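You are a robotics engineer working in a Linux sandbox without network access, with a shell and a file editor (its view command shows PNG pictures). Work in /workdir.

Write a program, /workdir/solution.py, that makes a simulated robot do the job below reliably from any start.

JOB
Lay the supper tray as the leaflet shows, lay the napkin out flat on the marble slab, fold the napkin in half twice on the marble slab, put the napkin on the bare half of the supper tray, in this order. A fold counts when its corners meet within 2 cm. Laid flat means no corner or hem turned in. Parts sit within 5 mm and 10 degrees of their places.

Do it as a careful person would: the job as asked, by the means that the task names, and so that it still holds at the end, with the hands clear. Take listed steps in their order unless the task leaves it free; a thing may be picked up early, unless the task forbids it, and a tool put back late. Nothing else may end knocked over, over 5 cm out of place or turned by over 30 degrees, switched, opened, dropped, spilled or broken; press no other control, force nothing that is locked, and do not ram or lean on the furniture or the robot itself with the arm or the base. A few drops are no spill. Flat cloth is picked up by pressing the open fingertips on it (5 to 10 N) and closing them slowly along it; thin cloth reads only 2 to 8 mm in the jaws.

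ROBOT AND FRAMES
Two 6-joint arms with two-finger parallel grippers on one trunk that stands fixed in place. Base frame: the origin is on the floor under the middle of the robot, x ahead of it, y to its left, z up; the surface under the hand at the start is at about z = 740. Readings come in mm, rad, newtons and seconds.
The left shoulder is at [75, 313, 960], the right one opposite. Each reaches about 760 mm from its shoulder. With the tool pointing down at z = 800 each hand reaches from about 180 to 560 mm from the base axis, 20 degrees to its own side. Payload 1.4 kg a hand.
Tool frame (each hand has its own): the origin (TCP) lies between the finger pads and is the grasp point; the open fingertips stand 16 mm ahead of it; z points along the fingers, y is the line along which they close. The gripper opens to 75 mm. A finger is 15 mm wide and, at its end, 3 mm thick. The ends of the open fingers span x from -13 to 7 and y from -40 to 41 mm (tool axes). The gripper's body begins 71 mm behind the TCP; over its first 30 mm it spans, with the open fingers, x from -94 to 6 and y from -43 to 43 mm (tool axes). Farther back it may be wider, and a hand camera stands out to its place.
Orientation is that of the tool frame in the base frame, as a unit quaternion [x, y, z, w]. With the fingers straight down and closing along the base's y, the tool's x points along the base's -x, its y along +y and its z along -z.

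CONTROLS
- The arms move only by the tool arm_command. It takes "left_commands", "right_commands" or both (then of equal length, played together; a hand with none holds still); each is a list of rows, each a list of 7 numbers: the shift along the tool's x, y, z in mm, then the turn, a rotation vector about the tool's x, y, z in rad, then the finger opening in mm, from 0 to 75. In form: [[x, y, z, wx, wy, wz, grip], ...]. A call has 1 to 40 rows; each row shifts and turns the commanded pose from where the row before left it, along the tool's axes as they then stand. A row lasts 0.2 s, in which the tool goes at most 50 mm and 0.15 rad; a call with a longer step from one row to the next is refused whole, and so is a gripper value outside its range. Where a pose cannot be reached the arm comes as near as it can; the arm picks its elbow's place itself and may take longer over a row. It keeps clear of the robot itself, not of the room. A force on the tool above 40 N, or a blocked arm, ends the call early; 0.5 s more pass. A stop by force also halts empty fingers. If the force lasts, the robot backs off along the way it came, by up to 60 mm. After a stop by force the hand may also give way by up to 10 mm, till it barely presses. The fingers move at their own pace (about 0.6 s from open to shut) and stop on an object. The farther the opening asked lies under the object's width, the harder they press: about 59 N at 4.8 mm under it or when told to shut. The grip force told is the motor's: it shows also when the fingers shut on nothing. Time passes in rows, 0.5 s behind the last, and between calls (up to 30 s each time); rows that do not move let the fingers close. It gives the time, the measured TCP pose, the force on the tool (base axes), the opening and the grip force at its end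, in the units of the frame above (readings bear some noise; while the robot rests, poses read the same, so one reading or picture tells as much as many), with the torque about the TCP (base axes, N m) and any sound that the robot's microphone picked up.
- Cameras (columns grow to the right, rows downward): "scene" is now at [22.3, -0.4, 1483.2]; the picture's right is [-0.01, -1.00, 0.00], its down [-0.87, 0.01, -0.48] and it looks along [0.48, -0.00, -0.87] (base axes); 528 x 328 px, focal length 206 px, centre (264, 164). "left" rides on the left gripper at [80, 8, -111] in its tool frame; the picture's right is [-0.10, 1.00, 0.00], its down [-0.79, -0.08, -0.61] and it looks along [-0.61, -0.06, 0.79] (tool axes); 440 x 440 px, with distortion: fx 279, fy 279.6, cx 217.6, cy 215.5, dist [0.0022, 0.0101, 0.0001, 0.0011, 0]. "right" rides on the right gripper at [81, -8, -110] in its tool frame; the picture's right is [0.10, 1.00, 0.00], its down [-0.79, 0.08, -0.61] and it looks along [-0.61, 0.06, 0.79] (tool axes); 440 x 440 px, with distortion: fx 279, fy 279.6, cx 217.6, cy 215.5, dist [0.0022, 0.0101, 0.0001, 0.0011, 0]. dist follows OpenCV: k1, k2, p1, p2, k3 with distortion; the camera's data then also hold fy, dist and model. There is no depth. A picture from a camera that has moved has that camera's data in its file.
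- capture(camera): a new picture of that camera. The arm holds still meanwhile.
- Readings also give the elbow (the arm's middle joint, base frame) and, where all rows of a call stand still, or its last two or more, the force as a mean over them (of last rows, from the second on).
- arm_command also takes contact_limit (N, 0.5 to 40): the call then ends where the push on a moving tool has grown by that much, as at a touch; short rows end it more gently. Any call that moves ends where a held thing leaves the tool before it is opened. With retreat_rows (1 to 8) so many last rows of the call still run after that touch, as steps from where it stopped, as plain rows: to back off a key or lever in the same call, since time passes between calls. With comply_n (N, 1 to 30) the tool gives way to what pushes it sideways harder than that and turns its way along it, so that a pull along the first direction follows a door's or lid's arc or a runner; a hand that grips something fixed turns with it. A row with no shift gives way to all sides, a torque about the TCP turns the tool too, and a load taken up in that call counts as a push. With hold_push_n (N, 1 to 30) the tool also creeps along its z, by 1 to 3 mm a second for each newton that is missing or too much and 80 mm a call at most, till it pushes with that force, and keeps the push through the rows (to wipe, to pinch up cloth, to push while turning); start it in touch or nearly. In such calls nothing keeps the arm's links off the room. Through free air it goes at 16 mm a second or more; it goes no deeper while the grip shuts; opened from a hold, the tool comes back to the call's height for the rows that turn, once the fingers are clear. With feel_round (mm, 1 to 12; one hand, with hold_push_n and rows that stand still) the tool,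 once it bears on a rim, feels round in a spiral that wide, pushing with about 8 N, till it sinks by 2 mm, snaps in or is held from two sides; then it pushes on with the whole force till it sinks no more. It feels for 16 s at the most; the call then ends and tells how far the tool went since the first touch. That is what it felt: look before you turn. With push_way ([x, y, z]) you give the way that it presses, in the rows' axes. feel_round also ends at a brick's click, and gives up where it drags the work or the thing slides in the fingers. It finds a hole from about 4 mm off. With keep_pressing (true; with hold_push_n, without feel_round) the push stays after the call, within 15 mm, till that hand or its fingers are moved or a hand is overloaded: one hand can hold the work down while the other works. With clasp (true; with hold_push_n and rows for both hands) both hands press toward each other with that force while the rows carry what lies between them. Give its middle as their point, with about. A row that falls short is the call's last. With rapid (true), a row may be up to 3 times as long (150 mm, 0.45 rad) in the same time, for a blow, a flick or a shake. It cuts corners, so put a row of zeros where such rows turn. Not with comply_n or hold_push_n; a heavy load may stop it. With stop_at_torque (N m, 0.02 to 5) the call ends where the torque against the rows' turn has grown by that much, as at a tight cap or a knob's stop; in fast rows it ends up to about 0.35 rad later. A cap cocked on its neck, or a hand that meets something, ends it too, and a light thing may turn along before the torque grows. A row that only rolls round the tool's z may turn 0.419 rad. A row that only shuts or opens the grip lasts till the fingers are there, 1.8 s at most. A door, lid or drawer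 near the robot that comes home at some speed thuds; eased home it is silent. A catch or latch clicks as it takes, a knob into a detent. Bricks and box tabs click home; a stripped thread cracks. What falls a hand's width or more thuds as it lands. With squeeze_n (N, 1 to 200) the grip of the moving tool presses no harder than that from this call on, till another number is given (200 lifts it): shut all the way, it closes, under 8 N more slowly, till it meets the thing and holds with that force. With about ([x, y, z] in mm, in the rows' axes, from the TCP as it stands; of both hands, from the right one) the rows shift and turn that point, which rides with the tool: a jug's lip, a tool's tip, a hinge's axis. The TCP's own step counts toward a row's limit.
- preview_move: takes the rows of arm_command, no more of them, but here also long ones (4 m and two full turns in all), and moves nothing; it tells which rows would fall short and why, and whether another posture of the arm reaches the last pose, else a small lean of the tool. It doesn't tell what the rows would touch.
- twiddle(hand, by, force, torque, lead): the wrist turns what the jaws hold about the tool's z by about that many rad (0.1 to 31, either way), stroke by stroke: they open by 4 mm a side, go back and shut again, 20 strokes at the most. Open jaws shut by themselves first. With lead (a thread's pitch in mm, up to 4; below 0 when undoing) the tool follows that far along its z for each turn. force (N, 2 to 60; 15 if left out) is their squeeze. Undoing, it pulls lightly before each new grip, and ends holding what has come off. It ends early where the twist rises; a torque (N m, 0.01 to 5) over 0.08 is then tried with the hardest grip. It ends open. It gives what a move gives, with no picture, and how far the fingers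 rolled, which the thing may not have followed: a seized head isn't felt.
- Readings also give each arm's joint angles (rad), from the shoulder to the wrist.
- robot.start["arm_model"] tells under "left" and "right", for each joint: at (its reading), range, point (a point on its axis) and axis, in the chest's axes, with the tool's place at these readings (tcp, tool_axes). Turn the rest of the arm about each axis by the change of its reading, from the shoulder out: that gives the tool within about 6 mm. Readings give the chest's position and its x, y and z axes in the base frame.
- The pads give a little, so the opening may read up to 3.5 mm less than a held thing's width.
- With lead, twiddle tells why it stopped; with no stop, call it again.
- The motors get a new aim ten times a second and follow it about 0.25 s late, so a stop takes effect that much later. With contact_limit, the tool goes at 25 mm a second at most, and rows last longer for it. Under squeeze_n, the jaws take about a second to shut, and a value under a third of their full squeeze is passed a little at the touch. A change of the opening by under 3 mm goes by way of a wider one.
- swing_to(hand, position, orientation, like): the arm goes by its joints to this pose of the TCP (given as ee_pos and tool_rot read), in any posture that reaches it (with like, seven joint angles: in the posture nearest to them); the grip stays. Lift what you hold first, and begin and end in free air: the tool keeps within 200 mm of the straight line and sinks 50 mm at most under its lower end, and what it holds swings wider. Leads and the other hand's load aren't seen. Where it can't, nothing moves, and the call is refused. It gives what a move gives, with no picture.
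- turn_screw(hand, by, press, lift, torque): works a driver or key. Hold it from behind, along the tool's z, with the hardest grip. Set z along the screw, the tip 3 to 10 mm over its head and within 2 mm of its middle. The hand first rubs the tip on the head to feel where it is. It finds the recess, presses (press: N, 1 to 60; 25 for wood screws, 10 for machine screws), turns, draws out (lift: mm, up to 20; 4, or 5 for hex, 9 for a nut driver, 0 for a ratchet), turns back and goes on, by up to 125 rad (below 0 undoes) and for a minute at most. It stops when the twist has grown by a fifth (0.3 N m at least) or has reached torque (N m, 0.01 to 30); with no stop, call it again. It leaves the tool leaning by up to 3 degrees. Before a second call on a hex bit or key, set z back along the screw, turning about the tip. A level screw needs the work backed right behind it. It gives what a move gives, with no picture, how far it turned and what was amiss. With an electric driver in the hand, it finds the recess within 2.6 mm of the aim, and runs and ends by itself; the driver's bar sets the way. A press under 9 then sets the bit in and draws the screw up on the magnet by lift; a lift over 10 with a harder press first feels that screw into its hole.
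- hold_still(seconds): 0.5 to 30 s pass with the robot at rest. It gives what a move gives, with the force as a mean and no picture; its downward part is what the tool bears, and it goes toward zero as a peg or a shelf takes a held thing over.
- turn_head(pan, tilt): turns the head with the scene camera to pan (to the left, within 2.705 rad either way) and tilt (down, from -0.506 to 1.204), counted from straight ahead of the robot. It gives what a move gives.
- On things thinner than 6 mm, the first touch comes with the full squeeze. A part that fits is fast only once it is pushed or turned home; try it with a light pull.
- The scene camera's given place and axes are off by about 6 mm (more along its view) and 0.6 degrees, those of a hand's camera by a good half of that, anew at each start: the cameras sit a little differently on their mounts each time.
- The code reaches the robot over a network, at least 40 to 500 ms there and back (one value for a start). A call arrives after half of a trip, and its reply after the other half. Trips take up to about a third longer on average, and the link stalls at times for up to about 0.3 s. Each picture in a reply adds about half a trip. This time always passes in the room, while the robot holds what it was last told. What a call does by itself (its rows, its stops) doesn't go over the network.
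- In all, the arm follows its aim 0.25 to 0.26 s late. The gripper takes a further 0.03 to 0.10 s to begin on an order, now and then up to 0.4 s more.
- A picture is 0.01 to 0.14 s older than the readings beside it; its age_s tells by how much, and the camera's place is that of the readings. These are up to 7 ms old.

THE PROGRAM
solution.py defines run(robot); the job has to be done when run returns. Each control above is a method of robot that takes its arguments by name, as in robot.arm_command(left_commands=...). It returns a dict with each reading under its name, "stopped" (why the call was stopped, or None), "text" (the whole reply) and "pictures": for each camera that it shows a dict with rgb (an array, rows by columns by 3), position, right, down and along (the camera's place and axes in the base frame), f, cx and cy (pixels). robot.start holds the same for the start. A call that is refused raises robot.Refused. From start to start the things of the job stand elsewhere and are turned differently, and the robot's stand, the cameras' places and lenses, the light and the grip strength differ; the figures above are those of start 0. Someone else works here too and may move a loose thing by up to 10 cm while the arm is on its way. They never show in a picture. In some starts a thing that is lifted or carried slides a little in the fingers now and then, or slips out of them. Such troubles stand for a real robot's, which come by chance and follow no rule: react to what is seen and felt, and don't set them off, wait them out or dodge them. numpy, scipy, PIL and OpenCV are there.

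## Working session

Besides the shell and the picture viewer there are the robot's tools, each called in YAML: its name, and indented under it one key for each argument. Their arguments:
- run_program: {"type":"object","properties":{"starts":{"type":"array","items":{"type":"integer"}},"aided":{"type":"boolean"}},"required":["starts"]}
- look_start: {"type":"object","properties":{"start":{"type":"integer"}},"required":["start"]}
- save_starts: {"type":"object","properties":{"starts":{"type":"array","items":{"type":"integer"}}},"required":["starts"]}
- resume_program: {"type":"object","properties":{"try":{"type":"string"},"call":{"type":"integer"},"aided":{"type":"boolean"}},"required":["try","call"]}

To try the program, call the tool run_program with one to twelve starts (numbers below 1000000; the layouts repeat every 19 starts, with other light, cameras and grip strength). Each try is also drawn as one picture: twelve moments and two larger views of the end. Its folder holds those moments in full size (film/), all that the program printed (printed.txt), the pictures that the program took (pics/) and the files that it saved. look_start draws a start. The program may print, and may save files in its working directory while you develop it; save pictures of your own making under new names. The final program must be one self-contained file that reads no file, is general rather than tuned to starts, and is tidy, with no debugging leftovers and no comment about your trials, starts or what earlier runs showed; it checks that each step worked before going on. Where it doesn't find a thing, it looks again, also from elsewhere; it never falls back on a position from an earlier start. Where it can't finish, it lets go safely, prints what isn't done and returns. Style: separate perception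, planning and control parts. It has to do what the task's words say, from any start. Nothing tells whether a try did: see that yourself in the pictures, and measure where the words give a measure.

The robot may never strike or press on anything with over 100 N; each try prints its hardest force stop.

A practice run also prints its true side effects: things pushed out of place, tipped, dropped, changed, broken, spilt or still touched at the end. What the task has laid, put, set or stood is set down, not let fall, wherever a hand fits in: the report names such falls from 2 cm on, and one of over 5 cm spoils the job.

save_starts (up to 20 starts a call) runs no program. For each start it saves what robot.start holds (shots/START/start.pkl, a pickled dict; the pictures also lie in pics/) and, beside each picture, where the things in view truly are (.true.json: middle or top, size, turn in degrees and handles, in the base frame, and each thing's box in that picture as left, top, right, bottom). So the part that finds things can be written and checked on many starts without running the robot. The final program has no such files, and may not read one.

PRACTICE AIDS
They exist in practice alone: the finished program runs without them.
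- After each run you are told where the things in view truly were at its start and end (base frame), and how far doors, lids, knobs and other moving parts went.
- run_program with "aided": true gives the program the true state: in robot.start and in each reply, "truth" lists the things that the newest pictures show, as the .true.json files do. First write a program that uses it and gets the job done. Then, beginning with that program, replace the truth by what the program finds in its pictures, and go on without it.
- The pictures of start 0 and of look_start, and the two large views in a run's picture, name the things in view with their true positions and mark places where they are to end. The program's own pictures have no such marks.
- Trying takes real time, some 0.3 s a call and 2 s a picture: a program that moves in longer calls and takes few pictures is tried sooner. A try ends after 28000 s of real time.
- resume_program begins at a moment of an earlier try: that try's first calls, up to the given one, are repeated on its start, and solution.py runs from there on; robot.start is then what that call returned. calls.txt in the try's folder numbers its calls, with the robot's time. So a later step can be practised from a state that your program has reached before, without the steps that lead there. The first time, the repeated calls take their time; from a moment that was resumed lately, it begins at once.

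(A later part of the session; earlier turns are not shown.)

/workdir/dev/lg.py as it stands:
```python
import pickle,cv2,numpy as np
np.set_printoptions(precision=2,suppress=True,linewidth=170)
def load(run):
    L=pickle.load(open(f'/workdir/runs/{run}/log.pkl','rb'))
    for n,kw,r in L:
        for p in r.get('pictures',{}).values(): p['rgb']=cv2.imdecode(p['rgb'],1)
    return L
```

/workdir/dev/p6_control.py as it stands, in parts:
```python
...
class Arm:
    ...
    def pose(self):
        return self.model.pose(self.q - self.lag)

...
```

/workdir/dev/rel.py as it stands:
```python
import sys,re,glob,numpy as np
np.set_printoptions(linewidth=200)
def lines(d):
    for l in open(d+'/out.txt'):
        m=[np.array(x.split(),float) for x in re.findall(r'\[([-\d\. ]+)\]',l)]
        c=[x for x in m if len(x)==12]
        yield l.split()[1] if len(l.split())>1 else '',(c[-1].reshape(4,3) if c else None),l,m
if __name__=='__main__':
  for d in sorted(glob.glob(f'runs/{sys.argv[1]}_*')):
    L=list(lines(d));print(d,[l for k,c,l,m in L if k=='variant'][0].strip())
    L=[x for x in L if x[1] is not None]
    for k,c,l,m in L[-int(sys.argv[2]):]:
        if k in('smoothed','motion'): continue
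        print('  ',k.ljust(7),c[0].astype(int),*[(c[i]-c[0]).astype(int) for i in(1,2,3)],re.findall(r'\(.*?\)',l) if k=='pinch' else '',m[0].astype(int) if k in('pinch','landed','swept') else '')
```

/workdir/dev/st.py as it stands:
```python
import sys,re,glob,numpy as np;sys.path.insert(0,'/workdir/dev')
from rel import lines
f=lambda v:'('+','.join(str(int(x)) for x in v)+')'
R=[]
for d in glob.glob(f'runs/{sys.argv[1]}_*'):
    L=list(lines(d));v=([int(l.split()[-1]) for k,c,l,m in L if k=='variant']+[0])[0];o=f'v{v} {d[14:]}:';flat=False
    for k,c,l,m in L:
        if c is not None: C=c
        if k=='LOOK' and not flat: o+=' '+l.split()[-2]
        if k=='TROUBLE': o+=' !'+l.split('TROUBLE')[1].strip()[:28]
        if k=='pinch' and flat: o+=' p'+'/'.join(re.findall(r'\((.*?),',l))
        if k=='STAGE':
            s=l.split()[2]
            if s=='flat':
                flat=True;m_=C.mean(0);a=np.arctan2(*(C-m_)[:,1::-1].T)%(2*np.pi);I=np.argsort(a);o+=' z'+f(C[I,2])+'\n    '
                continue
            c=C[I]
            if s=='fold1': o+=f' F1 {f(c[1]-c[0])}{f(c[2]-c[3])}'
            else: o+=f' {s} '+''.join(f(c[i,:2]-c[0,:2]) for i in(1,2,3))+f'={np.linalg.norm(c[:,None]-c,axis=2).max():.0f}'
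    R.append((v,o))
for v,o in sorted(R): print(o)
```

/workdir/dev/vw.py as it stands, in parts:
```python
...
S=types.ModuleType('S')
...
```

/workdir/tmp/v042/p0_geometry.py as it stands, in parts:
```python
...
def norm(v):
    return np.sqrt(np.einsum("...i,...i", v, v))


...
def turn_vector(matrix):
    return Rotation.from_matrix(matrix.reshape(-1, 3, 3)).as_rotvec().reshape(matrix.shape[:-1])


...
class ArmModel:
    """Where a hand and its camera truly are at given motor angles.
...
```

```bash
cd /workdir && cat dev/x_base.py dev/x_cloth.py && cat > dev/t_rot.py <<'E'
# in-plane rotation of each hand after the fold-1 pinch
import sys,re,os;sys.path.insert(0,'/workdir/dev')
from vw import *
from rel import lines
R=[]
f=lambda v:''.join(f'{x:4.0f}' for x in v)
for n in sys.argv[1:]:
  for d in sorted(glob.glob(f'/workdir/runs/{n}_*')):
    I=None;e={};W=[];calls={}
    for k,c,l,m in lines(d):
        if c is not None: C=c
        if k=='STAGE' and 'flat' in l and I is None: I=np.argsort(np.arctan2(*(C-C.mean(0))[:,1::-1].T)%(2*np.pi));continue
        if I is None: continue
        c=C[I]
        if k=='LOOK' and 'landed' not in e: e['flat']=c
        if k=='pinch': W=[];e['p']=[[float(v) for v in x.split(',')] for x in re.findall(r'\((.*?)\)',l)]
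        if k in('pinch','watch','landed') and any(len(x)==6 for x in m): e[k]=c,[x for x in m if len(x)==6][0].reshape(2,3);W.append(int(l.split()[0]))
        if k=='STAGE' and 'fold1' in l: e['end']=c;break
    if 'end' not in e or 'landed' not in e or not os.path.exists(d+'/log.pkl'): continue
    def fw(c): y=(c[0]-c[3])*[1,1,0];y/=np.linalg.norm(y);return np.cross(y,[0,0,1])
    st=[(e['end'][a]-e['end'][b])@fw(e['end'])+(e['landed'][0][b]-e['landed'][1][h])@fw(e['landed'][0]) for h,(a,b) in enumerate(((1,0),(2,3)))]
    L=pickle.load(open(d+'/log.pkl','rb'));er=[kw for n,kw,r in L if n=='note:models'][-1]
    for p in L[0][2]['pictures'].values(): p['rgb']=cv2.imdecode(p['rgb'],1)
    M={s:S.ArmModel(L[0][2],s) for s in er};CC=[l for l in L if not l[0].startswith('note')]
    for s in M: M[s].errors=er[s]['errors']
    def at(i,s):
        r=[c[2] for c in CC[:i+1] if s+'_joint angles' in c[2] and c[0]!='capture'][-1];p,A=M[s].pose(np.array(r[s+'_joint angles'])[S.JOINTS]);return p+A@S.TIPS,A,r
    o=f"{d[14:17]}{d[23:]} st{f(st)} z{e['flat'][2][2]:3.0f} in{f((e['pinch'][1][1]-e['flat'][2])[:2])} t{e['p'][1][2]:3.0f} op{e['p'][1][0]:4.1f} cor{f(e['pinch'][0][2]-e['pinch'][1][1])}|"
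    for s in('right',):
        p0,A0,_=at(W[0],s)
        for i in W[1:]:
            p,A,r=at(i,s);o+=f(np.degrees(S.turn_vector(A@A0.T)))+'|'
    o+=f([np.linalg.norm(at(i,'left')[0]-at(i,'right')[0]) for i in W])+'|'+f([(at(i,'right')[0]-at(i,'left')[0])[2] for i in W])
    R.append((st[1],o))
for r in sorted(R): print(r[1])
E
python3 dev/t_rot.py 044 048 049 050
```

```text
def P(*a):
    print(DEV.calls(),*a,file=open('out.txt','a'))
def begin(robot,resume=None):
    truth()
    if robot.start['time_s']<1:
        H=Hands(robot);H.table,H.views=survey(H);return H
    import pickle
    now=robot.start;Lg=pickle.load(open(f'/workdir/runs/{resume}/log.pkl','rb'));robot.start=Lg[0][2];H=Hands(robot)
    for p in robot.start['pictures'].values(): p['rgb']=cv2.imdecode(p['rgb'],1)
    for a in H.both:
        a.read(now);a.aim=a.q;a.grip=a.opening if a.opening>4 else 0.
        a.model.errors=[kw for n,kw,r in Lg if n=='note:models'][-1][a.side]['errors']
    for l in Lg[:40]: TR.update({t['name']:t for t in l[2].get('truth') or [] if t['name'] not in TR})
    return H
TR={}
def truth():
    TR.update({t['name']:t for t in DEV.truth or []});return TR
def ticket():
    import os
    for n in range(99):
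        try: os.mkdir(f'/workdir/tmp/lock{n}');return n
        except FileExistsError: pass
def nap(): return truth().get('napkin',dict(own_corners=[[0,0,740]]*4,lies_open=0,top_z=0))
def cors(): return np.array(nap()['own_corners'])
def plog(*t): P(*t,cors().ravel().astype(int)-[0,0,740]*4,nap()['lies_open'],nap()['top_z'])
def after(cls,name,f):
    old=getattr(cls,name)
    def new(s,*a,**k):
        r=old(s,*a,**k);f(s,r,*a);return r
    new.__name__=name;setattr(cls,name,new)
def quiet(H):
    try:
        for a,b in((H.left,20),(H.right,0)): H.travel(a,H.polar(a,b,430,1250,0,120))
    except Exception as e: P('quiet',e)
def yaw_of(x): return int(np.degrees(wrap(heading(x.axes()[:,1])-np.pi/2)))
def tp(arms): return np.array([a.tips()+a.miss()-[0,0,740] for a in arms]).ravel().round().astype(int)
def before(cls,name,f):
    old=getattr(cls,name)
    def new(s,*a,**k):
        f(s,*a);return old(s,*a,**k)
    new.__name__=name;setattr(cls,name,new)
after(Hands,'pinch',lambda s,r,arms,*a:plog('pinch',[(float(x.opening),yaw_of(x),int(np.degrees(np.arcsin(-x.pose()[1][2,0])))) for x in arms],tp(arms)))
def looked(s,r,*a):
    DEV.note('napkin',count=len(s.views),slab=a[0] if a and a[0] is not None else s.middle);plog('LOOK',round(r.area/288**2,2),r.sides().astype(int),r.weave.count,np.round(r.dents()).ravel().astype(int) if r.weave.is_whole() else '');r.true=cors()
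after(NapkinWork,'look',looked)
before(Hands,'let_go',lambda s,arms,*a:plog('landed',tp(arms),[yaw_of(a) for a in arms],np.round([a.miss() for a in arms]).ravel()))
before(Hands,'glide',lambda s,arms,o,*a:plog('swept',tp(arms)) if o[0][2]==25 else 0)
after(Hands,'smooth',lambda s,r,*a:plog('smoothed'))
def watched(N,motions,goals,arms):
    o=[]
    for g,(R,t) in zip(goals,motions):
        k=norm(N.true-g).argmin();o+=list((R@N.true[k]+t-cors()[k])[:2])
    plog('watch',np.round(o).astype(int),tp(arms))
NM=dict(cup='pudding cup',bottle='cream bottle',shaker='cinnamon shaker',spoon='pudding spoon')
def tc(item):
    t=truth()[NM[item.name]];return np.array(t['centre'])+(0 if item.stands else 28.5*way(np.radians(t['yaw'])))
def ie(item,pose): return f"err {pose[0]-tc(item)} tilt {np.degrees(np.arccos(pose[1][2,2])):.0f}/{truth()[NM[item.name]]['tilt']}"
def ts(item):
    t=truth()['supper tray'];return (tc(item)-t['centre'])@about(UP,np.radians(t['yaw']+90))+[0,0,12]-item.seat
def se(item,target): return f"seen {item.pose[0]-target[0]} true {ts(item)}"

def side(H,c):
    try:
        q=plan_close_view(H.left.model,H.left.aim,c,[],[],H.room(H.left,75));H.travel(H.left,q[0],75);H.left.look()
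    except Exception as e: P('side',e)
def setup(robot,resume=None):
    H=begin(robot,resume)
    if not hasattr(H,'table'):
        T=truth();t=np.array(T['supper tray']['centre']);tb=H.table=Table.__new__(Table);B=Box
        tb.tray=B(t,[170,115,11]);tb.slab=B(t+[15,330,-12],[200,200,0]);tb.board=B(at_height(T['serving board']['centre'],745),[135,80,5],about(UP,np.radians(T['serving board']['yaw']+90)));tb.leaflet=B(t+[350,330,120],[148,210,1],about([0,1,0],-1.1));tb.wall=B(t+[0,1125,0],[2000,200,2000]);tb.unknown=B(t-[0,830,0],[600,500,160])
    items=make_items();tray=Tray(H.table.tray,items)
    H.solids=[i.solid(tray.seat(i)) for i in items]+tray.solids()+H.table.solids()
    return H,NapkinWork(H,H.table,tray)
after(NapkinWork,'lay_flat',lambda *a:P('STAGE flat'))
def finish(H,W):
    for it in W.items*bool(TR): P('END',it.name,ts(it),truth()[NM[it.name]]['tilt'],truth()[NM[it.name]]['yaw'])
    if TR: quiet(H)

def run(robot):
    H,W=setup(robot);P('variant',n);W.lay_flat();W.fold_twice();W.put_on(W.tray);quiet(H)Traceback (most recent call last):
  File "/workdir/dev/t_rot.py", line 28, in <module>
    o=f"{d[14:17]}{d[23:]} st{f(st)} z{e['flat'][2][2]:3.0f} in{f((e['pinch'][1][1]-e['flat'][2])[:2])} t{e['p'][1][2]:3.0f} op{e['p'][1][0]:4.1f} cor{f(e['pinch'][0][2]-e['pinch'][1][1])}|"
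                                       ~^^^^^^^^
KeyError: 'flat'
```

```bash
cd /workdir && sed -i "s/%(2\*np.pi));continue/%(2*np.pi));e['flat']=C[I];continue/" dev/t_rot.py && python3 dev/t_rot.py 044 048 049 050
```

```text
049407 st  41 -21 z  1 in  24  15 t 15 op 1.9 cor   3 -16  10|   2   0   4|   1   0   3|   0  -0   4| 246 254 252 254|   2   4   4   5
050419 st  26  20 z  4 in  12  29 t 19 op 1.7 cor  -7 -32  11|   1  -0   1|   1  -0   1|   1  -1   1| 242 249 248 249|  -3   0  -0   1
044231 st  28  21 z  1 in  16  19 t 34 op 1.8 cor   2 -17  -1|   1  -1   2|   1  -0   2|   0  -0   2| 249 256 257 256|  -2   3  -1  -4
050418 st  11  21 z  1 in  16  20 t 15 op 1.7 cor  -9 -31  10|   2  -1   1|   1  -0   1|   1  -0   1| 246 251 248 250|  -0   3   1   1
048350 st  29  24 z  1 in   7  34 t 15 op 1.6 cor  -5 -32  12|   1  -0  -0|   1  -0  -0|   0  -0  -0| 241 256 257 257|  -3   1   1  -1
048364 st  25  26 z  1 in  19  24 t 35 op 1.8 cor -11 -17  -1|   1  -1   3|   1  -0   3|  -0   0   3| 242 249 247 250|  -3   4  -0   0
049408 st  29  28 z  5 in  18  22 t 39 op 1.7 cor  -4 -25  12|   2  -1  14|   1  -1  14|   0  -1  13| 240 245 243 245|  -2   6   4  -0
049412 st  17  29 z  1 in  17  29 t 35 op 1.9 cor   0 -20  15|   2  -1   2|   1  -1   2|  -4   2   1| 245 249 247 248|  -2   5   1   1
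044255 st  31  29 z  1 in  20  27 t  9 op 1.6 cor -11 -22  27|   1  -0  -2|   1   0  -2|   1  -0  -2| 242 252 251 251|  -2  -1  -2  -0
044230 st  20  29 z  1 in  11  33 t 44 op 1.8 cor   7 -30  -1|   1  -0   0|  -8 -12   0| -18 -24  -0| 246 257 257 259|  -4   6   2  -0
050434 st  18  30 z  2 in  23  22 t 14 op 1.8 cor -10 -24   0|   2  -0  -0|   2  -1  -0|   1  -0   0| 245 252 253 254|  -9  -0  -1  -2
049416 st  18  30 z  1 in  20  21 t 15 op 1.7 cor  -8 -10  11|   2  -0   2|   1  -1   2|   1  -1   2| 250 254 252 252|  -4  -2  -2  -0
049410 st  22  31 z  5 in  16  22 t 10 op 1.6 cor   2 -32  13|   2  -0   0|   1  -0  -0|   0   0  -0| 242 248 246 246|   0  -0   0  -2
049409 st  18  31 z  1 in  14  25 t 20 op 1.6 cor   1 -12  13|   2  -1   3|   1  -0   2|   0  -0   2| 247 254 252 254|  -0   3   2  -3
044216 st  17  33 z  5 in  22  20 t 29 op 1.8 cor   3 -23   1|   1  -0  -6|   1  -0  -6|   1  -0  -6| 241 251 251 252|  -0   3   2   4
044254 st  25  34 z  1 in  20  20 t 34 op 1.7 cor   0 -23   1|   2  -1   3|   1  -1   3|  -4   3   3| 249 257 255 258|  -2   6   2  -2
049402 st  15  34 z  3 in  20  25 t 34 op 1.8 cor   2 -26   2|   1  -0   2|   1  -1   2|   1  -0   3| 243 255 253 255|  -3   3   4  -1
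050421 st  21  34 z  6 in  17  24 t 40 op 1.8 cor   1 -18  13|   2  -1   3|   1  -1   3|   0  -1   3| 245 249 247 247|   0   7   4   2
048345 st  20  34 z  1 in  20  29 t 45 op 1.9 cor  -7 -22  -5|   0   0  -0|   0   0  -0|  -5   4  -1| 239 250 249 249|   4   4   2  -4
044235 st  22  35 z 17 in  15  25 t 34 op 2.0 cor   3 -23   5|   2  -1   2|   1  -1   2|   1  -1   2| 250 256 255 257|  -0   6   4   2
044274 st  32  35 z  1 in  20  29 t  5 op 1.8 cor  -7 -16  -7|   1  -1   1|   1   0   1|   0  -0   1| 244 252 249 249|  -1   2  -0  -1
049401 st  22  35 z  1 in  15  41 t 40 op 2.0 cor  -4 -29  -9|   1   0   2|   0  -0   2|  -9 -12   1| 237 243 241 243|  -1   2   2   3
048387 st  27  36 z  5 in  18  25 t 40 op 1.6 cor  -3 -15   9|   1  -1   4|   1  -0   3|  -9 -12   3| 246 252 251 253|  -0   4   2   1
044236 st  17  37 z  4 in  11  25 t 15 op 1.7 cor   2 -26  14|   1  -0   2|   1  -0   2|   1  -0   2| 246 258 258 259|   3   6   5   1
044211 st  21  39 z  2 in  11  31 t 40 op 1.7 cor -10 -15   4|   2  -0   3|   1  -0   3|  -9 -12   2| 241 245 242 245|  -1   8   3   0
048388 st  18  39 z  5 in  17  20 t 15 op 1.8 cor   2 -21   8|   2  -0   4|   1  -0   4|   0  -0   4| 245 250 249 251|  -3  -1  -1  -1
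048369 st  15  39 z  6 in  22  28 t 15 op 1.8 cor   9 -27  14|   2  -0   2|   1  -0   2|   1  -0   2| 244 252 251 252|  -0   1  -1  -0
048349 st  33  39 z  9 in  16  31 t 35 op 2.1 cor   4 -28   5|   1  -0   3|   1  -0   3|   1  -1   2| 248 251 248 246|   0   3   2   2
044273 st  20  40 z  2 in  14  26 t 39 op 1.8 cor   2 -16  15|   1  -1   4|   1  -1   4|   1  -1   4| 249 255 254 255|  -1   5   2   1
050423 st  17  42 z 17 in  22   8 t 19 op 2.2 cor  -1 -11  17|   2  -1  -2|   1  -1  -2|   1  -0  -2| 237 246 244 247|  -6   1  -1   1
050432 st  20  44 z 13 in  22  26 t 24 op 1.9 cor   3 -28   1|   1  -0   1|   1  -1   1|   1  -1   1| 247 258 258 260|  -2   1   1  -0
044217 st  30  45 z  1 in  14  32 t 15 op 1.8 cor  -8 -20   7|   2  -1   3|   1  -0   3|   1  -0   3| 244 250 248 248|  -2   1   1  -0
048344 st  21  48 z  1 in   9  31 t 45 op 1.8 cor  -9 -20   5|   2  -0   1|   1  -1   1|   0  -1 -11| 244 249 246 247|   2   5   5   2
050424 st  48  49 z  5 in  17  29 t 25 op 1.7 cor   5 -25   1|   1  -0   4|   1  -0   4|   0  -0   4| 244 253 252 253|   1   2   3   1
048382 st  24  49 z  1 in  13  34 t 39 op 1.7 cor  -4 -31  -7|   2  -1  -1|   1  -1  -1|  -8 -13  -1| 247 252 249 251|  -4   0  -1   2
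050436 st -35  50 z  1 in  15  28 t 24 op 1.8 cor  -9 -21   1|   2  -0   2|   2  -0   2|   1  -0   2| 239 243 241 242|  -3   2  -1  -0
049413 st  20  51 z  1 in  13  32 t 40 op 2.0 cor  -1 -19   8|   2  -0   3|   1  -0   2| -10 -12   1| 241 247 246 248|   3   4   1   2
044212 st -52  53 z 11 in  16  28 t 35 op 1.5 cor   0 -21   3|   1  -0   2|  -0  -0   2|   0  -0   2| 241 248 246 246|   4   7   3   5
049406 st  22  55 z  1 in  20  24 t 34 op 2.0 cor   1 -11   5|   1  -0   2|   1  -0   2|   0  -0   1| 242 249 247 249|  -3   4   4  -2
048363 st  34  57 z  3 in  11  39 t 45 op 1.8 cor   8 -31   3|   2  -0   1|   1  -0   1| -18  -4  -1| 236 242 240 238|   2   7   5  -1
048383 st  32  61 z 14 in  17  28 t 40 op 1.6 cor -12  -9  -1|   1  -1   2|   0  -0   1|   0   0   1| 238 243 241 243|  -0   5   2  -3
049403 st -53  62 z  1 in  21  19 t 30 op 1.7 cor -14  -3   5|   2  -0   3|   1  -0   2|   1  -0   2| 242 250 246 247|   0   3   3   1
050433 st  31  70 z  1 in  17  26 t 25 op 1.6 cor  -9 -17   3|   2  -0   3|   1  -0   3|   1  -1   3| 236 243 241 243|  -5   1  -3  -0
```

```bash
cd /workdir && python3 dev/t_f1.py 036 037 042 | cut -c1-140; grep -n "lift=\|def fold\b\|def fold(" -A1 tmp/v042/p9_cloth.py | head -20; sed -n '/def fold(self/,/def fold_leftward/p' tmp/v042/p9_cloth.py
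```

```text
161:    def fold(self, arms, takes, lift, dip, bite, stubs, aside, drag, lean, end):
162-        """Takes an edge over to the opposite one, and follows that one if it slides meanwhile."""
    def fold(self, arms, takes, lift, dip, bite, stubs, aside, drag, lean, end):
        """Takes an edge over to the opposite one, and follows that one if it slides meanwhile."""
        hands, napkin = self.hands, self.napkin
        goals, inwards = np.swapaxes([napkin.hem_point((2 * a - b) % 4, (a + 2) % 4, distance) for a, b, distance in takes], 0, 1)
        ahead = -unit(inwards.sum(0))
        across, sides = np.cross(UP, ahead), np.linspace(1, -1, len(arms))[:, None] * (len(arms) - 1)
        starts, held = hands.pinch(arms, self.plan_hems(takes, [(goal, heading(ahead)) for goal in goals], pinch_track(bite + 12, bite / 2 - 1, dip), bite))
        held = [about(UP, wrap(heading(ahead) - heading(axes[:, 1]), np.pi)) @ axes for axes in held]
        motions = [(np.eye(3), -drag * ahead)] * len(arms)

        def go(ends, forward, *path, step=10):
            hands.carry(arms, [[(end + d * forward + z * UP, about(np.cross(UP, forward), share * lean) @ axes)
                                for end, axes in zip(ends, held)] for d, z, share in path], step)

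        def watch():
            views = [arm.look() for arm in arms]
            motions[:] = agreeing([napkin.motion(view, ahead, *motion) for view, motion in zip(views, motions)], goals, across)
            watched(napkin, motions, goals, arms)  #D
            return views

        def landing():
            ends = np.array([spin @ goal + shift for goal, (spin, shift) in zip(goals, motions)])
            leftward = unit(ends[0] - ends[-1] + motions[0][0] @ across)
            forward = np.cross(leftward, UP)
            return ends.mean(0) + (sides * half + aside) * leftward - np.outer(stubs, forward), forward

        go(starts + TAUT * sides * across, ahead, *lift)
        views = watch()
        if len(arms) == 1 and napkin.still_lies(views[0], takes[0][0]):
            go(starts, ahead, (30, 50, 0), (0, 11, 0))
            hands.let_go(arms, -ahead, 10)
            raise Trouble("a layer of the napkin stayed behind")
        half = norm(arms[0].tips() + arms[0].miss() - arms[-1].tips() - arms[-1].miss()) / 2 + 2
        free = NAPKIN_SIDE / 2 - STUB
        go(*landing(), (4 - free, free - 6, 0.2), (-0.55 * free, 0.78 * free, 0.55), (-0.27 * free, 0.43 * free, 0.9))
        watch()
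        ends, forward = landing()
        go(ends, forward, (-10, end[0] + 10, 1), (-3, end[0], 1), (0, end[0], 1), step=5)
        for arm in arms:
            arm.settle(1.5, 3)
        watch()  #D
        hands.let_slip(arms, forward, end[1])
        return ends + np.outer(stubs, forward), forward

    def fold_away(self):
        """The first fold: both hands take the near hem to the far one."""
        hands, near = self.hands, self.napkin.frame()[:, 0].min()
        if near < 243:
            self.slide(np.array([258 - near, 0, 0]))
            self.look()
        hems, forward = self.fold(hands.both, [(3, 0, 16), (0, 3, 12)], [(0, 25, 0), (0, 80, 0), (0, 140, 0)],
                                  0.5, 28, (21, 34), 6, 62, 0, (16, 3))
        self.folded = hems.mean(0) - 70 * forward
        self.attempt(lambda: hands.smooth(hands.both, [(hem - 60 * forward + UP, forward) for hem in hems]))
        self.look(self.folded, (95, 165))
        P('STAGE fold1')  #D

    def fold_leftward(self):Traceback (most recent call last):
  File "/workdir/dev/t_f1.py", line 16, in <module>
    if k in('pinch','watch','landed'): e[k]=c,[x for x in m if len(x)==6][0].reshape(2,3)
                                              ~~~~~~~~~~~~~~~~~~~~~~~~~~~^^^
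IndexError: list index out of range
```

```bash
cd /workdir && for s in 424 433 432 436 419; do echo == $s; awk '/STAGE flat/{f=1} f{print} /STAGE fold1/{if(f)exit}' runs/050_start$s/out.txt | grep -v "opened\|smoothed" | sed 's/  */ /g' | cut -c1-170; done
```

```text
== 424
331 STAGE flat
340 pinch [(1.7, 86, -4), (1.7, 90, 25)] [268 350 11 275 105 13] [523 382 10 275 356 25 280 80 14 536 99 14] 0.91 770.0
340 ASIDE 6.6 29
343 watch [-2 5 -1 -3] [280 355 125 292 101 127] [433 382 10 283 360 138 298 78 128 446 101 14] 0.55 884.0
347 watch [-7 6 -2 3] [386 382 51 383 129 53] [453 385 10 390 387 64 389 105 53 432 104 14] 0.47 810.0
353 landed [431 391 16 401 137 19] -0.01 [475 392 13 433 392 31 406 112 17 427 113 12] 0.46 774.0
355 risen [476 392 12 481 394 13 436 113 21 431 111 6] 0.5 763.0
369 LOOK 0.5 [149 289 147 286] 79 [501 386 5 505 384 4 439 104 11 419 106 2] 0.51 755.0
369 STAGE fold1
== 433
312 STAGE flat
312 SLIDE [19.9 0. 0. ]
322 LOOK 0.96 [295 287 273 282] 143 [ 9 5 7 15 3 6 2 12] [526 377 2 258 363 15 248 83 1 536 93 12] 0.94 756.0
331 pinch [(2.0, 91, 0), (1.6, 90, 25)] [262 345 13 265 109 10] [521 372 2 265 361 29 256 92 13 526 89 12] 0.88 769.0
331 ASIDE 6.0 29
334 watch [ 1 2 -2 -4] [272 352 125 282 108 126] [441 350 2 273 367 140 283 91 139 439 69 12] 0.54 880.0
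338 watch [ 1 1 -3 -5] [392 343 51 378 101 48] [441 350 2 394 358 66 380 84 62 440 69 12] 0.43 806.0
345 landed [422 343 16 407 99 17] -0.01 [440 350 2 423 357 32 409 82 31 455 69 12] 0.43 772.0
347 risen [440 351 1 449 347 21 439 78 12 455 69 12] 0.43 770.0
361 LOOK 0.49 [157 295 137 280] 77 [441 352 1 453 360 1 473 76 6 450 65 12] 0.5 769.0
361 STAGE fold1
== 432
291 STAGE flat
300 pinch [(1.4, 91, 0), (1.9, 91, 24)] [265 377 12 266 131 10] [526 392 5 267 386 28 269 103 11 514 120 21] 0.92 768.0
300 ASIDE 6.6 29
303 watch [ 3 3 -1 -2] [277 385 125 282 126 127] [448 381 5 279 394 140 286 99 127 430 112 20] 0.57 881.0
307 watch [ 2 0 2 -4] [395 390 51 374 132 51] [452 381 4 398 399 65 378 105 52 426 114 21] 0.49 806.0
314 landed [431 390 19 406 129 20] -0.01 [456 382 3 435 396 34 409 101 20 430 110 16] 0.48 774.0
316 risen [456 381 1 455 394 1 432 108 25 433 109 11] 0.49 765.0
330 LOOK 0.49 [138 292 142 299] 72 [457 380 1 453 391 1 445 100 17 427 101 7] 0.51 757.0
330 STAGE fold1
== 436
300 STAGE flat
300 SLIDE [20.6 0. 0. ]
310 LOOK 0.96 [293 287 276 280] 144 [ 8 12 9 13 3 9 3 8] [529 375 1 255 356 16 254 77 1 533 97 11] 0.95 756.0
318 pinch [(1.8, 92, -5), (1.8, 92, 24)] [264 343 13 269 105 9] [513 379 1 264 352 33 260 84 10 525 100 11] 0.88 773.0
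318 ASIDE 5.5 29
321 watch [ 5 3 0 -5] [273 349 126 288 105 128] [434 355 1 272 357 144 280 84 123 445 80 11] 0.55 884.0
325 watch [ 4 2 -1 -5] [387 347 52 390 104 51] [434 356 1 387 354 71 382 82 48 446 80 11] 0.44 811.0
331 landed [416 350 18 418 106 19] -0.01 [437 357 1 417 356 38 410 83 16 447 78 10] 0.44 778.0
333 risen [436 356 1 373 352 12 415 80 3 448 79 10] 0.44 759.0
346 LOOK 0.45 [121 289 133 289] 68 [475 353 1 419 355 6 469 94 33 444 72 9] 0.46 773.0
346 STAGE fold1
== 419
299 STAGE flat
299 SLIDE [23.2 0. 0. ]
309 LOOK 0.97 [294 282 284 281] 144 [ 9 11 3 4 5 6 3 6] [529 345 9 247 345 13 250 54 4 523 73 18] 0.97 758.0
318 pinch [(1.7, 90, 0), (1.7, 89, 19)] [266 326 13 262 83 10] [518 350 8 267 340 34 255 51 21 514 79 18] 0.91 774.0
318 ASIDE 6.0 29
321 watch [ 2 5 0 -5] [279 333 127 277 82 127] [435 350 9 279 345 146 276 49 136 434 81 18] 0.55 886.0
325 watch [ 0 4 0 -4] [387 346 51 380 97 51] [443 350 8 387 358 71 380 63 60 431 82 18] 0.49 811.0
332 landed [423 348 18 411 99 20] -0.01 [452 352 9 423 360 37 421 67 29 430 82 18] 0.5 777.0
334 risen [452 352 8 453 356 10 434 68 23 432 80 16] 0.5 763.0
348 LOOK 0.49 [146 285 142 298] 72 [456 356 2 454 360 3 431 71 17 432 75 10] 0.51 757.0
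348 STAGE fold1
```

```bash
cd /workdir && ls runs | grep "^024" | tr '\n' ' '; grep -n -i -B2 -A22 "def hang" runs/024_*/solution.py | grep "start$(ls runs | grep '^024' | head -1 | sed 's/.*start//')/" | cut -d- -f3- | cut -c1-220 | head -50; for d in runs/024_*; do echo $d; grep -i -B3 -A3 "hang" $d/out.txt | sed 's/  */ /g' | cut -c1-170 | tail -8; done | head -70
```

```text
024_start10 024_start13 024_start14 024_start17 024_start2 024_start21 024_start22 024_start27 024_start29 024_start3 024_start7 024_start8 runs/024_start10
runs/024_start13
runs/024_start14
runs/024_start17
runs/024_start2
runs/024_start21
runs/024_start22
runs/024_start27
runs/024_start29
runs/024_start3
runs/024_start7
runs/024_start8
```

```bash
cd /workdir && grep -n "^def \|^    def " runs/024_start10/solution.py | tail -22; awk '/^def run/{c++} c==1{print}' runs/024_start10/solution.py | head -70 | cut -c1-230
```

```text
1131:    def fold_hanging(self):
1139:    def move_to_tray(self):
1153:def P(*a):
1155:def survey(H):
1165:def begin(robot,resume=None):
1177:def truth():
1179:def ticket():
1184:def cors(): return np.array(truth()['napkin']['own_corners'])
1185:def plog(*t): P(*t,cors().ravel().astype(int)-[0,0,740]*4,truth()['napkin']['lies_open'],truth()['napkin']['top_z'])
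1186:def after(cls,name,f):
1188:    def new(s,*a,**k):
1191:def quiet(H):
1196:def yaw_of(x): return int(np.degrees(wrap(heading(x.axes()[:,1])-np.pi/2)))
1199:def let_go(s,arms,ahead):
1204:def looked(s,r):
1208:def run(robot):
1226:    def __init__(s, robot):
1229:    def _add(s, name, kw, r):
1234:    def note(s, name, **kw):
1236:    def calls(s):
1238:    def __getattr__(s, name):
1243:def run(robot):
def run(robot):
    n=ticket();H=begin(robot);T=Tb();tray=np.array(truth()['supper tray']['centre']);T.slab=at_height(tray+[15,330,0],740);T.bare=tray+[-64,0,0];P('variant',n)
    H.solids=dict(tray=Box(tray,[170,115,12]),things=Box(tray+[125,0,30],[35,105,48]),leaflet=Box(T.slab+[310,0,130],[5,330,150],about([0,1,0],.47)))
    T.tray=H.solids['tray'];W=NapkinWork(H,T)
    try:
        W.lay_flat()
        if n%2 and tray[1]<-75: W.fold_hanging()
        else: W.fold(H.both,[(3,0,12),(0,3,12)],10,.5)
        W.look()
        W.fold([H.left],[(1,0,(13,13,30)[n%3])],13,1);W.look()
        W.move_to_tray()
        W.middle=at_height(T.bare,748);W.table.slab=W.middle;W.look()
    finally: quiet(H)


# ---- development wrapper
import pickle as _pk, time as _tm, traceback as _tb
class _Logged:
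    def __init__(s, robot):
        s._r = robot; s.log = []; s.Refused = robot.Refused
        s.start = robot.start; s._add('start', {}, robot.start); s.truth = robot.start.get('truth')
    def _add(s, name, kw, r):
        d = dict(r); d.pop('text', None) if not r.get('stopped') and 'out of reach' not in r.get('text','') else None
        d['pictures'] = {c: dict(p, rgb=cv2.imencode('.png', np.ascontiguousarray(p['rgb']))[1]) for c, p in r.get('pictures', {}).items()}
        s.log.append((name, kw, d))
        if r.get('truth'): s.truth = r['truth']
    def note(s, name, **kw):
        s.log.append(('note:' + name, kw, {}))
    def calls(s):
        return sum(1 for l in s.log if not l[0].startswith('note') and l[0] != 'start')
    def __getattr__(s, name):
        def call(**kw):
            r = getattr(s._r, name)(**kw); s._add(name, kw, r); return r
        return call
_run = run
```

```bash
cd /workdir && sed -n 1131,1138p runs/024_start10/solution.py | cut -c1-200; for d in runs/024_*; do v=$(grep variant $d/out.txt | awk '{print $3}'); if [ $((v%2)) = 1 ]; then echo $d v$v; grep -v "swept\|opened" $d/out.txt | sed 's/  */ /g' | cut -c1-150 | sed -n 12,18p; fi; done | head -50
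```

```text
    def fold_hanging(self):
        hands, arms, frame, middle = self.hands, self.hands.both, self.napkin.frame(), self.middle
        self.take(arms, self.plan_hems(arms, [(3, 2, norm(frame[3] - frame[2]) / 2), (0, 1, norm(frame[1] - frame[0]) / 2)]))
        half, held = norm(arms[0].tips() - arms[1].tips()) / 2 + TAUT, [arm.axes() for arm in arms]
        path = [(0, 25), (0, 100), (40, 160), (85, 150), (83, 122), (35, 95), (-50, 12)]
        hands.carry(arms, [[(middle + [x, y, z], axes) for y, axes in zip((half, -half), held)] for x, z in path], 12)
        hands.let_go(arms, way(np.pi))

runs/024_start13 v7
113 pinch [(1.6, -117, 40), (2.4, 2, -14)] [467 55 224 74] [490 315 5 219 304 18 227 57 35 463 55 25] 0.84 775.0
115 landed [269 314 9 -6 -16 274 77 13 8 89] [445 302 1 381 77 8 272 67 46 281 308 28] 0.62 786.0
124 LOOK 0.65 [217 253 220 270] [18 18 27 5 9 22 3 8] [445 302 1 382 76 7 228 51 16 295 307 20] 0.64 779.0
133 pinch [(0.0, 6, -5), (2.2, 66, 14)] [411 87 246 89] [449 300 1 376 73 8 240 59 25 296 306 19] 0.64 777.0
133 TROUBLE the fingers closed on nothing
134 landed [245 83 5 -5 66] [449 300 1 375 82 11 240 59 26 296 306 19] 0.63 775.0
Traceback (most recent call last):
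runs/024_start14 v9
112 pinch [(1.7, 4, 9), (2.0, 62, 9)] [502 132 242 119] [509 377 5 235 359 28 245 99 7 503 127 12] 0.87 768.0
115 landed [261 374 9 -11 90 270 110 4 5 150] [496 378 1 501 93 1 282 98 3 265 369 20] 0.83 763.0
124 LOOK 0.86 [249 284 249 295] [ 2 8 19 10 4 3 3 4] [495 376 1 499 92 1 275 91 2 285 367 9] 0.84 760.0
133 pinch [(2.3, 47, -5), (2.0, -7, -10)] [476 127 259 122] [500 371 1 483 116 0 277 112 8 289 357 11] 0.8 765.0
137 landed [260 361 10 -11 127 274 123 15 7 89] [476 392 6 265 358 1 277 128 15 455 108 1] 0.68 771.0
Traceback (most recent call last):
 File "solution.py", line 1246, in run
runs/024_start17 v5
109 pinch [(1.9, 3, 0), (1.9, 5, 0)] [389 264 394 26] [523 285 11 271 286 19 265 -9 3 523 20 16] 0.86 772.0
110 landed [343 269 10 -3 3 340 23 6 7 5] [475 281 9 370 258 0 442 0 2 467 13 17] 0.49 774.0
119 LOOK 0.52 [159 286 158 266] [ 6 11 10 8 4 3 6 3] [440 282 9 348 249 2 414 -4 3 444 13 15] 0.52 774.0
125 pinch [(2.3, 1, 0)] [412 27] [441 277 9 350 248 1 408 26 30 445 27 13] 0.48 774.0
126 landed [405 261 16 -1 1] [442 294 9 349 248 4 403 259 43 439 259 25] 0.26 785.0
133 LOOK 0.26 [165 140 154 136] [ 7 9 4 14 7 2 8 4] [442 294 9 349 248 4 400 286 16 434 291 6] 0.26 778.0
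139 pinch [(1.5, 7, 0)] [375 169] [452 298 10 355 251 10 420 283 5 442 295 6] 0.25 773.0
runs/024_start21 v11
109 pinch [(1.6, 4, 14), (0.0, 62, 10)] [517 180 251 157] [531 420 1 249 406 15 251 119 7 527 174 17] 0.95 767.0
109 TROUBLE the fingers closed on nothing
110 landed [516 180 4 0 4] [531 420 1 249 406 15 251 119 7 527 174 17] 0.95 767.0
118 LOOK 0.96 [290 283 277 287] [ 3 10 14 5 2 10 2 2] [531 420 1 249 406 15 252 119 8 538 151 14] 0.97 756.0
127 pinch [(1.9, 10, 9), (0.0, 69, 14)] [515 172 256 151] [539 409 1 257 404 15 253 115 7 533 165 18] 0.94 766.0
127 TROUBLE the fingers closed on nothing
128 landed [514 171 4 -1 10] [539 409 1 257 404 15 253 115 7 533 166 18] 0.94 766.0
runs/024_start29 v1
111 pinch [(2.2, -2, 0)] [441 84] [460 337 1 453 84 2 400 40 1 390 306 15] 0.5 762.0
112 landed [446 329 15 0 -2] [459 347 1 459 328 17 452 89 20 389 310 13] 0.36 779.0
119 LOOK 0.34 [121 291 187 160] [ 0 5 35 5 4 18 15 5] [459 346 1 459 329 11 450 87 20 389 310 13] 0.36 779.0
125 pinch [(2.2, -50, 0)] [393 141] [459 340 1 457 321 11 455 94 22 390 306 14] 0.35 786.0
127 landed [ 288 -152 22 4 2] [ 332 66 1 332 43 20 370 -138 16 285 25 20] 0.35 796.0
134 LOOK 0.37 [131 288 204 149] [ 4 3 53 3 6 31 28 5] [ 332 66 1 333 43 20 359 -198 29 285 25 20] 0.38 788.0
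runs/024_start7 v3
111 pinch [(2.0, 7, 9), (1.9, 59, 14)] [493 136 241 121] [514 383 8 248 365 25 236 100 14 484 135 18] 0.88 765.0
115 landed [260 377 8 -8 90 269 107 5 3 135] [508 378 1 467 133 1 281 93 11 261 369 27] 0.83 770.0
124 LOOK 0.85 [246 282 257 285] [ 4 23 6 2 10 4 2 2] [507 364 1 450 123 1 256 101 1 261 372 15] 0.85 759.0
127 TROUBLE no free path
Traceback (most recent call last):
 File "solution.py", line 1246, in run
 try: _run(w)
```

```bash
cd /workdir
cat dev/x_hang.py | cut -c1-250; python3 dev/st.py 048 | cut -c1-330
```

```text
n=ticket()
NapkinWork.even_up=lambda *a:0
def rehang(s,kind,bite,dip,full):
    hands,N=s.hands,s.napkin
    arms=hands.both if kind=='two' else [hands.left]
    P('REHANG',kind,bite,dip,full)
    if kind=='corner':
        fr=N.frame();inward=unit(fr[2]-fr[0]);hems=[(fr[0],inward)];L=175
    else:
        hems=[N.hem_point(*t) for t in ([(3,0,18),(0,3,18)] if kind=='two' else [(0,1,kind)])];inward=unit(sum(h[1] for h in hems));L=120
    wishes=[(p+(bite/2-8)*i,i,None) for p,i in hems]
    starts,held=hands.pinch(arms,hands.plan_touches(arms,wishes,pinch_track(bite+16,bite/2+4,dip)),9)
    ends=starts+TAUT*np.linspace(1,-1,len(arms))[:,None]*(len(arms)-1)*np.cross(UP,inward)
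    go=lambda *path:hands.carry(arms,[[(e+d*inward+z*UP,a) for e,a in zip(ends,held)] for d,z in path],12)
    if full: go((0,25),(25,.7*L),(.7*L,L+30),(L+40,L+30))
    else: go((0,25),(20,.55*L),(.45*L,.8*L))
    arms[0].look();plog('hung',tp(arms))
    if full: go((L+38,L+8),(L-23,L-16),(L/2-10,L/2),(0,12))
    else: go((.25*L,.6*L),(-25,12))
    hands.let_go(arms,-inward,12 if kind=='two' else 17,34)
    s.look(N.middle,(95,165 if kind=='two' else 95));P('STAGE hang')
def run(robot):
    H,W=setup(robot);P('variant',n)
    def until(step,k):
        for _ in range(3):
            if W.attempt(step): return
            W.look(W.napkin.middle)
    try:
        W.lay_flat();until(W.fold_away,1)
        if n%2:
            for k in range(3):
                if np.abs(W.napkin.sides()-[146,288,146,288]).max()<35: until(lambda:rehang(W,'two',*[(22,1.5,1),(30,1.5,1),(26,1.5,0)][(n//2+k)%3]),1)
        if np.abs(W.napkin.sides()-[146,288,146,288]).max()<25:
            until(W.fold_leftward,2)
            for k in range(2 if n%2 else 4):
                if np.abs(W.napkin.sides()-146).max()<35: until(lambda:rehang(W,*[(72,26,2.5,1),('corner',40,2.5,1),(72,36,2.5,1),(85,31,2.5,0)][(n//2+k)%4]),2)
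    finally: quiet(H)
v0 350: 0.32 0.41 0.93 0.87 0.95 z(3,12,1,15)
     p1.6/1.6 F1 (-1,1,1)(-4,-8,3) p2.4 fold2 (-1,0)(-14,4)(-3,-16)=24 ironed (0,0)(-1,5)(13,-11)=24 p2.3 hang (-1,3)(-4,3)(12,-16)=31 p2.5 hang (1,6)(-11,8)(-3,-13)=23 p2.5 hang (-7,4)(-5,-4)(2,-24)=30 p2.0 hang (-8,4)(-8,0)(2,-31)=36
v1 387: 0.32 0.41 0.94 0.96 z(1,16,5,21)
     p1.6/1.6 F1 (-1,2,0)(7,4,5) p2.2/1.9 hang (-12,6)(-16,-285)(-18,-289)=295 p2.6/8.0 hang (-12,-4)(-16,-298)(1,-292)=298 p2.6/2.2 hang (-10,-11)(-18,-304)(4,-291)=305 p2.2 fold2 (-8,-12)(0,-21)(24,-38)=45 ironed (-7,-12)(0,-12)(25,-38)=45 p2.6 hang (-15,17)(2,24)(27,-24)=59 p1.9 hang (-24,-3)(-55,-2)(-7,-9)=62
v2 383: 0.32 0.4 0.95 0.97 0.97 z(2,11,14,12)
     p1.8/1.6 F1 (22,-1,1)(23,18,-10) p2.4 fold2 (22,3)(29,3)(6,2)=32 ironed (21,3)(29,16)(21,10)=33 p2.4 hang (-19,19)(-12,51)(-24,39)=53 p2.4 hang (-27,19)(-9,43)(-18,31)=46 p2.2 hang (-34,30)(-16,54)(-11,19)=57
v3 349: 0.32 0.46 0.87 0.97 0.97 z(1,12,9,11)
     p1.6/2.1 F1 (5,2,0)(14,1,9) p8.5/2.1 hang (-10,1)(-17,-288)(-13,-287)=289 p2.1/2.1 hang (-10,-1)(-15,-297)(-6,-288)=297 p2.1/1.8 hang (-11,1)(-7,-286)(-62,-260)=287 p1.8 !the fingers hold one layer o p2.1 fold2 (-10,0)(-20,28)(-71,-15)=73 ironed (-10,-1)(-17,3)(-43,3)=43 p2.1 hang (-8,17)(-81,82)(-59,46)=116
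v4 345: 0.32 0.41 0.87 0.96 0.96 z(1,16,1,11)
     p1.6/1.9 F1 (-5,8,2)(5,8,9) p2.2 fold2 (-5,6)(-5,6)(-13,1)=14 ironed (-4,6)(-3,6)(-5,3)=7 p2.8 hang (-8,8)(-7,6)(-22,-3)=23 p7.8 hang (-8,7)(-6,5)(-16,-11)=21 p7.8 hang (-10,-32)(-15,-35)(-24,-8)=38
v5 369: 0.32 0.41 0.93 0.95 0.95 z(11,15,6,15)
     p1.8/1.8 F1 (-5,12,0)(10,4,1) p7.5/2.2 hang (-9,15)(-10,-282)(-16,-286)=301 p2.0/2.2 hang (-13,14)(-5,-283)(-11,-287)=301 p2.5/2.5 hang (-9,-2)(-27,-298)(-8,-288)=299 p2.8 fold2 (-8,-3)(-43,9)(-20,-6)=46 ironed (-7,-4)(-42,9)(-12,-2)=45 p2.8 hang (-4,33)(-24,55)(23,22)=62 p2.2 hang (-7,46)(-30,49)(18,19)=60
v6 388: 0.32 0.44 0.85 0.95 z(1,16,5,16)
     p1.8/1.8 F1 (-5,3,2)(13,11,-2) p3.2 fold2 (-6,3)(-8,5)(-18,-1)=21 ironed (-5,1)(-6,4)(-13,5)=14 p7.2 hang (-5,1)(-6,3)(-11,-9)=15 p2.2 hang (-18,9)(-22,9)(-16,-14)=24 p2.0 hang (-28,23)(-62,12)(-60,28)=66
v7 368: 0.32 0.45 0.85 0.96 z(6,14,3,8)
     p1.7/1.7 F1 (-75,2,8)(30,25,-6) p1.7/1.4 hang (2,2)(36,-287)(21,-282)=291 p2.2/2.2 hang (0,-6)(44,-294)(39,-281)=298 p2.0/2.2 hang (-2,-8)(66,-292)(68,-277)=300 p2.5
v8 344: 0.32 0.4 0.87 0.96 0.94 z(6,16,1,11)
     p1.5/1.8 F1 (-5,7,0)(8,11,0) p2.2 fold2 (-4,6)(-22,-3)(-16,-10)=24 ironed (-5,6)(-5,3)(-3,-3)=9 p2.4 hang (-4,6)(-5,6)(-27,-19)=34 p2.2 hang (-13,11)(-16,28)(-22,14)=32 p3.1 hang (-3,-19)(6,-5)(9,-29)=30 p2.4 hang (-5,-24)(4,-10)(8,-52)=53
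v9 363: 0.32 0.42 0.92 0.96 0.97 z(3,13,4,5)
     p1.8/1.8 F1 (16,-6,-2)(15,8,-1) p2.4/2.1 hang (0,5)(59,-281)(31,-289)=296 p2.4/2.1 hang (-11,8)(52,-278)(25,-290)=300 p2.1/1.8 hang (-18,11)(47,-275)(19,-289)=302 p2.4 fold2 (-16,10)(-1,-1)(-25,-22)=40 ironed (-15,9)(2,5)(-3,-2)=17 p2.1 hang (-17,9)(-7,6)(0,-13)=28 p2.1 hang (-51,-7)(-66,27)(-20,-4)=71
v10 382: 0.32 !a hand was stopped ['stopped 0.34 0.38 0.87 0.97 0.97 z(2,17,1,14)
     p1.7/1.7 F1 (1,9,0)(11,12,-2) p2.4 fold2 (1,8)(1,4)(-15,10)=18 ironed (0,8)(1,6)(-5,10)=11 p2.4 hang (28,18)(25,29)(19,34)=39 p2.7 hang (13,25)(4,56)(3,28)=56
v11 364: 0.32 0.41 0.92 0.96 0.97 z(8,13,1,16)
     p1.6/1.8 F1 (5,2,1)(-2,-3,1) p9.7/2.1 hang (-4,-4)(-15,-295)(5,-283)=295 p2.3/1.8 hang (-5,-5)(-8,-299)(15,-282)=299 p2.3/2.1 hang (-15,-2)(-4,-294)(21,-284)=294 p2.3 fold2 (-16,-2)(-10,-7)(19,-29)=44 ironed (-15,-2)(-10,-7)(21,-29)=45 p2.3 hang (-21,12)(-16,-1)(16,-28)=54 p2.3 hang (-16,3)(-17,-1)(6,-30)=40
```

```bash
cd /workdir && for d in runs/050_* runs/049_*; do echo -n "${d:5} "; grep -h "hover" $d/out.txt | head -6 | sed 's/.*err \[//; s/\].*//; s/  */ /g' | awk '{printf "(%.0f,%.0f,%.0f)",$1,$2,$3}'; echo -n " | "; grep -h " down " $d/out.txt | wc -l;  done; grep -v " seat  \| held " runs/050_start434/out.txt | head -30 | cut -c1-150
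```

```text
050_start418 (49,2,0)(-0,3,-1)(3,-2,-0)(3,1,-1)(2,6,-4)(4,3,1) | 5
050_start419 (0,-1,-1)(-2,-2,-0)(1,2,-1)(-1,-2,-1)(0,1,-1)(-0,-2,0) | 4
050_start420 (-9,11,1)(-9,10,0)(-9,12,0)(-9,11,0)(-7,12,1)(-9,11,1) | 0
050_start421 (-3,-3,0)(-2,3,-1)(2,1,1)(-0,-0,0)(2,-0,0)(1,0,2) | 5
050_start423 (2,-12,-0)(3,-14,0)(4,-12,-1)(4,-6,-4)(7,-11,1)(4,-6,-5) | 4
050_start424 (-6,7,-1)(-7,5,-0)(-3,5,0)(-2,9,-5)(-4,5,4)(-5,9,-5) | 7
050_start430 (0,-1,-0)(-1,-3,1)(2,3,-1)(1,7,-4) | 4
050_start432 (-3,3,2)(-4,8,0)(-3,8,-1)(-5,7,-1)(-2,5,2)(0,7,-5) | 6
050_start433 (-3,-0,-2)(0,-2,1)(-4,5,-4)(-2,-2,-0)(-1,3,-4)(-2,0,2) | 6
050_start434 (-3,-1,-0)(-1,-3,0)(2,2,-0)(2,-2,-0)(-4,-4,-1)(0,-2,-3) | 13
050_start436 (-3,2,-0)(-5,1,-1)(-4,5,-0)(-0,3,-4)(-0,5,1)(0,2,-4) | 6
049_start401 (-7,9,1)(-2,9,0)(-8,6,-1)(-9,6,-0)(-3,3,4)(1,9,-4) | 6
049_start402 (-5,-0,-0)(-3,3,-0)(1,2,0)(-0,-2,0)(3,2,-0)(1,0,2) | 4
049_start403 (0,-6,-0)(1,-5,0)(2,-4,-0)(5,-6,-1)(3,-6,5)(1,-2,-5) | 5
049_start406 (-2,-0,-1)(-3,1,-1)(1,1,-4)(1,0,2)(-1,6,-0) | 9
049_start407 (-3,-1,1)(-1,2,0)(-2,7,-4)(-2,-0,-1)(-2,7,-5)(-0,2,0) | 4
049_start408 (4,-10,1)(3,-12,-0)(5,-9,-1)(5,-7,-3)(2,-6,-2)(5,-9,2) | 13
049_start409 (-3,2,-0)(-5,-4,1)(-3,2,-0)(-1,6,-6)(-0,1,0)(-2,6,-6) | 4
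049_start410 (-4,-4,-1)(2,-6,-0)(-4,-0,-1)(0,-2,-0)(-2,1,-4)(0,-2,0) | 4
049_start412 (1,-2,1)(-2,-1,-0)(2,2,-0)(1,0,-1)(2,2,0)(3,-1,-5) | 6
049_start413 (-5,3,2)(-4,11,-0)(-4,7,-1)(-6,8,-1)(-3,6,2)(-1,5,-3) | 9
049_start416 (-4,-3,-0)(2,-5,-0)(1,-5,0)(2,-5,0)(0,-3,-1)(3,1,-4) | 4
37 variant 9
47 found cup 0.63 err [-0.1 -1.8 -1.2] tilt 1/0
47 PLAN cup left 75.0 False [322.3 -88.8 775.5] [0. 0. 1.] [ 0.1 -0.  -1. ]
49 hover 0.58 err [-2.6 -1.1 -0.2] tilt 0/0
54 shut 54.6 [ 0.5 -0.3 -0.6]
58 TROUBLE an arm was stopped on its way [None, None]
69 found cup 0.16 err [-158.8 -288.6    1.7] tilt 89/90
77 found cup 0.16 err [-153.9 -332.    -4.6] tilt 90/90
101 found cup 0.59 err [-2.5  1.7 -0.2] tilt 93/90
101 PLAN cup left 75.0 False [ 357.9 -129.6  775.5] [-0. -1.  0.] [-0.4 -0.  -0.9]
103 hover 0.47 err [-0.9 -2.9  0.1] tilt 90/90
108 shut 55.2 [-0.6 -0.3  1.1]
122 found cup 0.68 err [ 1.9  0.3 -0.9] tilt 90/90
122 PLAN cup right 75.0 True [525.2 -84.3 772.9] [0. 0. 1.] [ 0.6 -0.  -0.8]
124 hover 0.53 err [ 1.9  2.5 -0.2] tilt 90/90
129 shut 54.6 [ 1.9 -1.6 -0.2]
133 seat SLID seen [ 0.3 -9.7 66.8] true [ 3.7 -6.2 65.5] q 0.45 [1.3 0.  3.6] -40.0
144 down seen [ 0.2 -1.5  5.6] true [4.7 2.8 3.5]
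154 down seen [-0.8  0.3  5.7] true [3.7 3.8 3.5]
162 down seen [-0.7  0.4  5.8] true [3.7 4.8 3.5]
172 down seen [1.5 0.7 6.1] true [3.7 3.8 3.5]
182 down seen [-0.7 -0.   5.8] true [3.7 3.8 3.5]
192 down seen [-0.  -1.4  5.9] true [4.7 1.8 3.5]
200 down seen [-0.5 -0.4  5.9] true [4.7 2.8 3.5]
210 down seen [1.2 0.2 6.3] true [4.7 2.8 3.5]
219 TROUBLE the cup doesn't go into its holder [None, None]
228 found cup 0.58 err [ 3.   1.4 -3.1] tilt 2/0
228 PLAN cup right 75.0 True [525.1 -80.4 775.3] [ 0. -0.  1.] [-0.4 -0.  -0.9]
231 hover 0.57 err [ 1.6 -1.9 -0.5] tilt 0/0
233 shut 55.2 [1.1 0.3 0.2]
```

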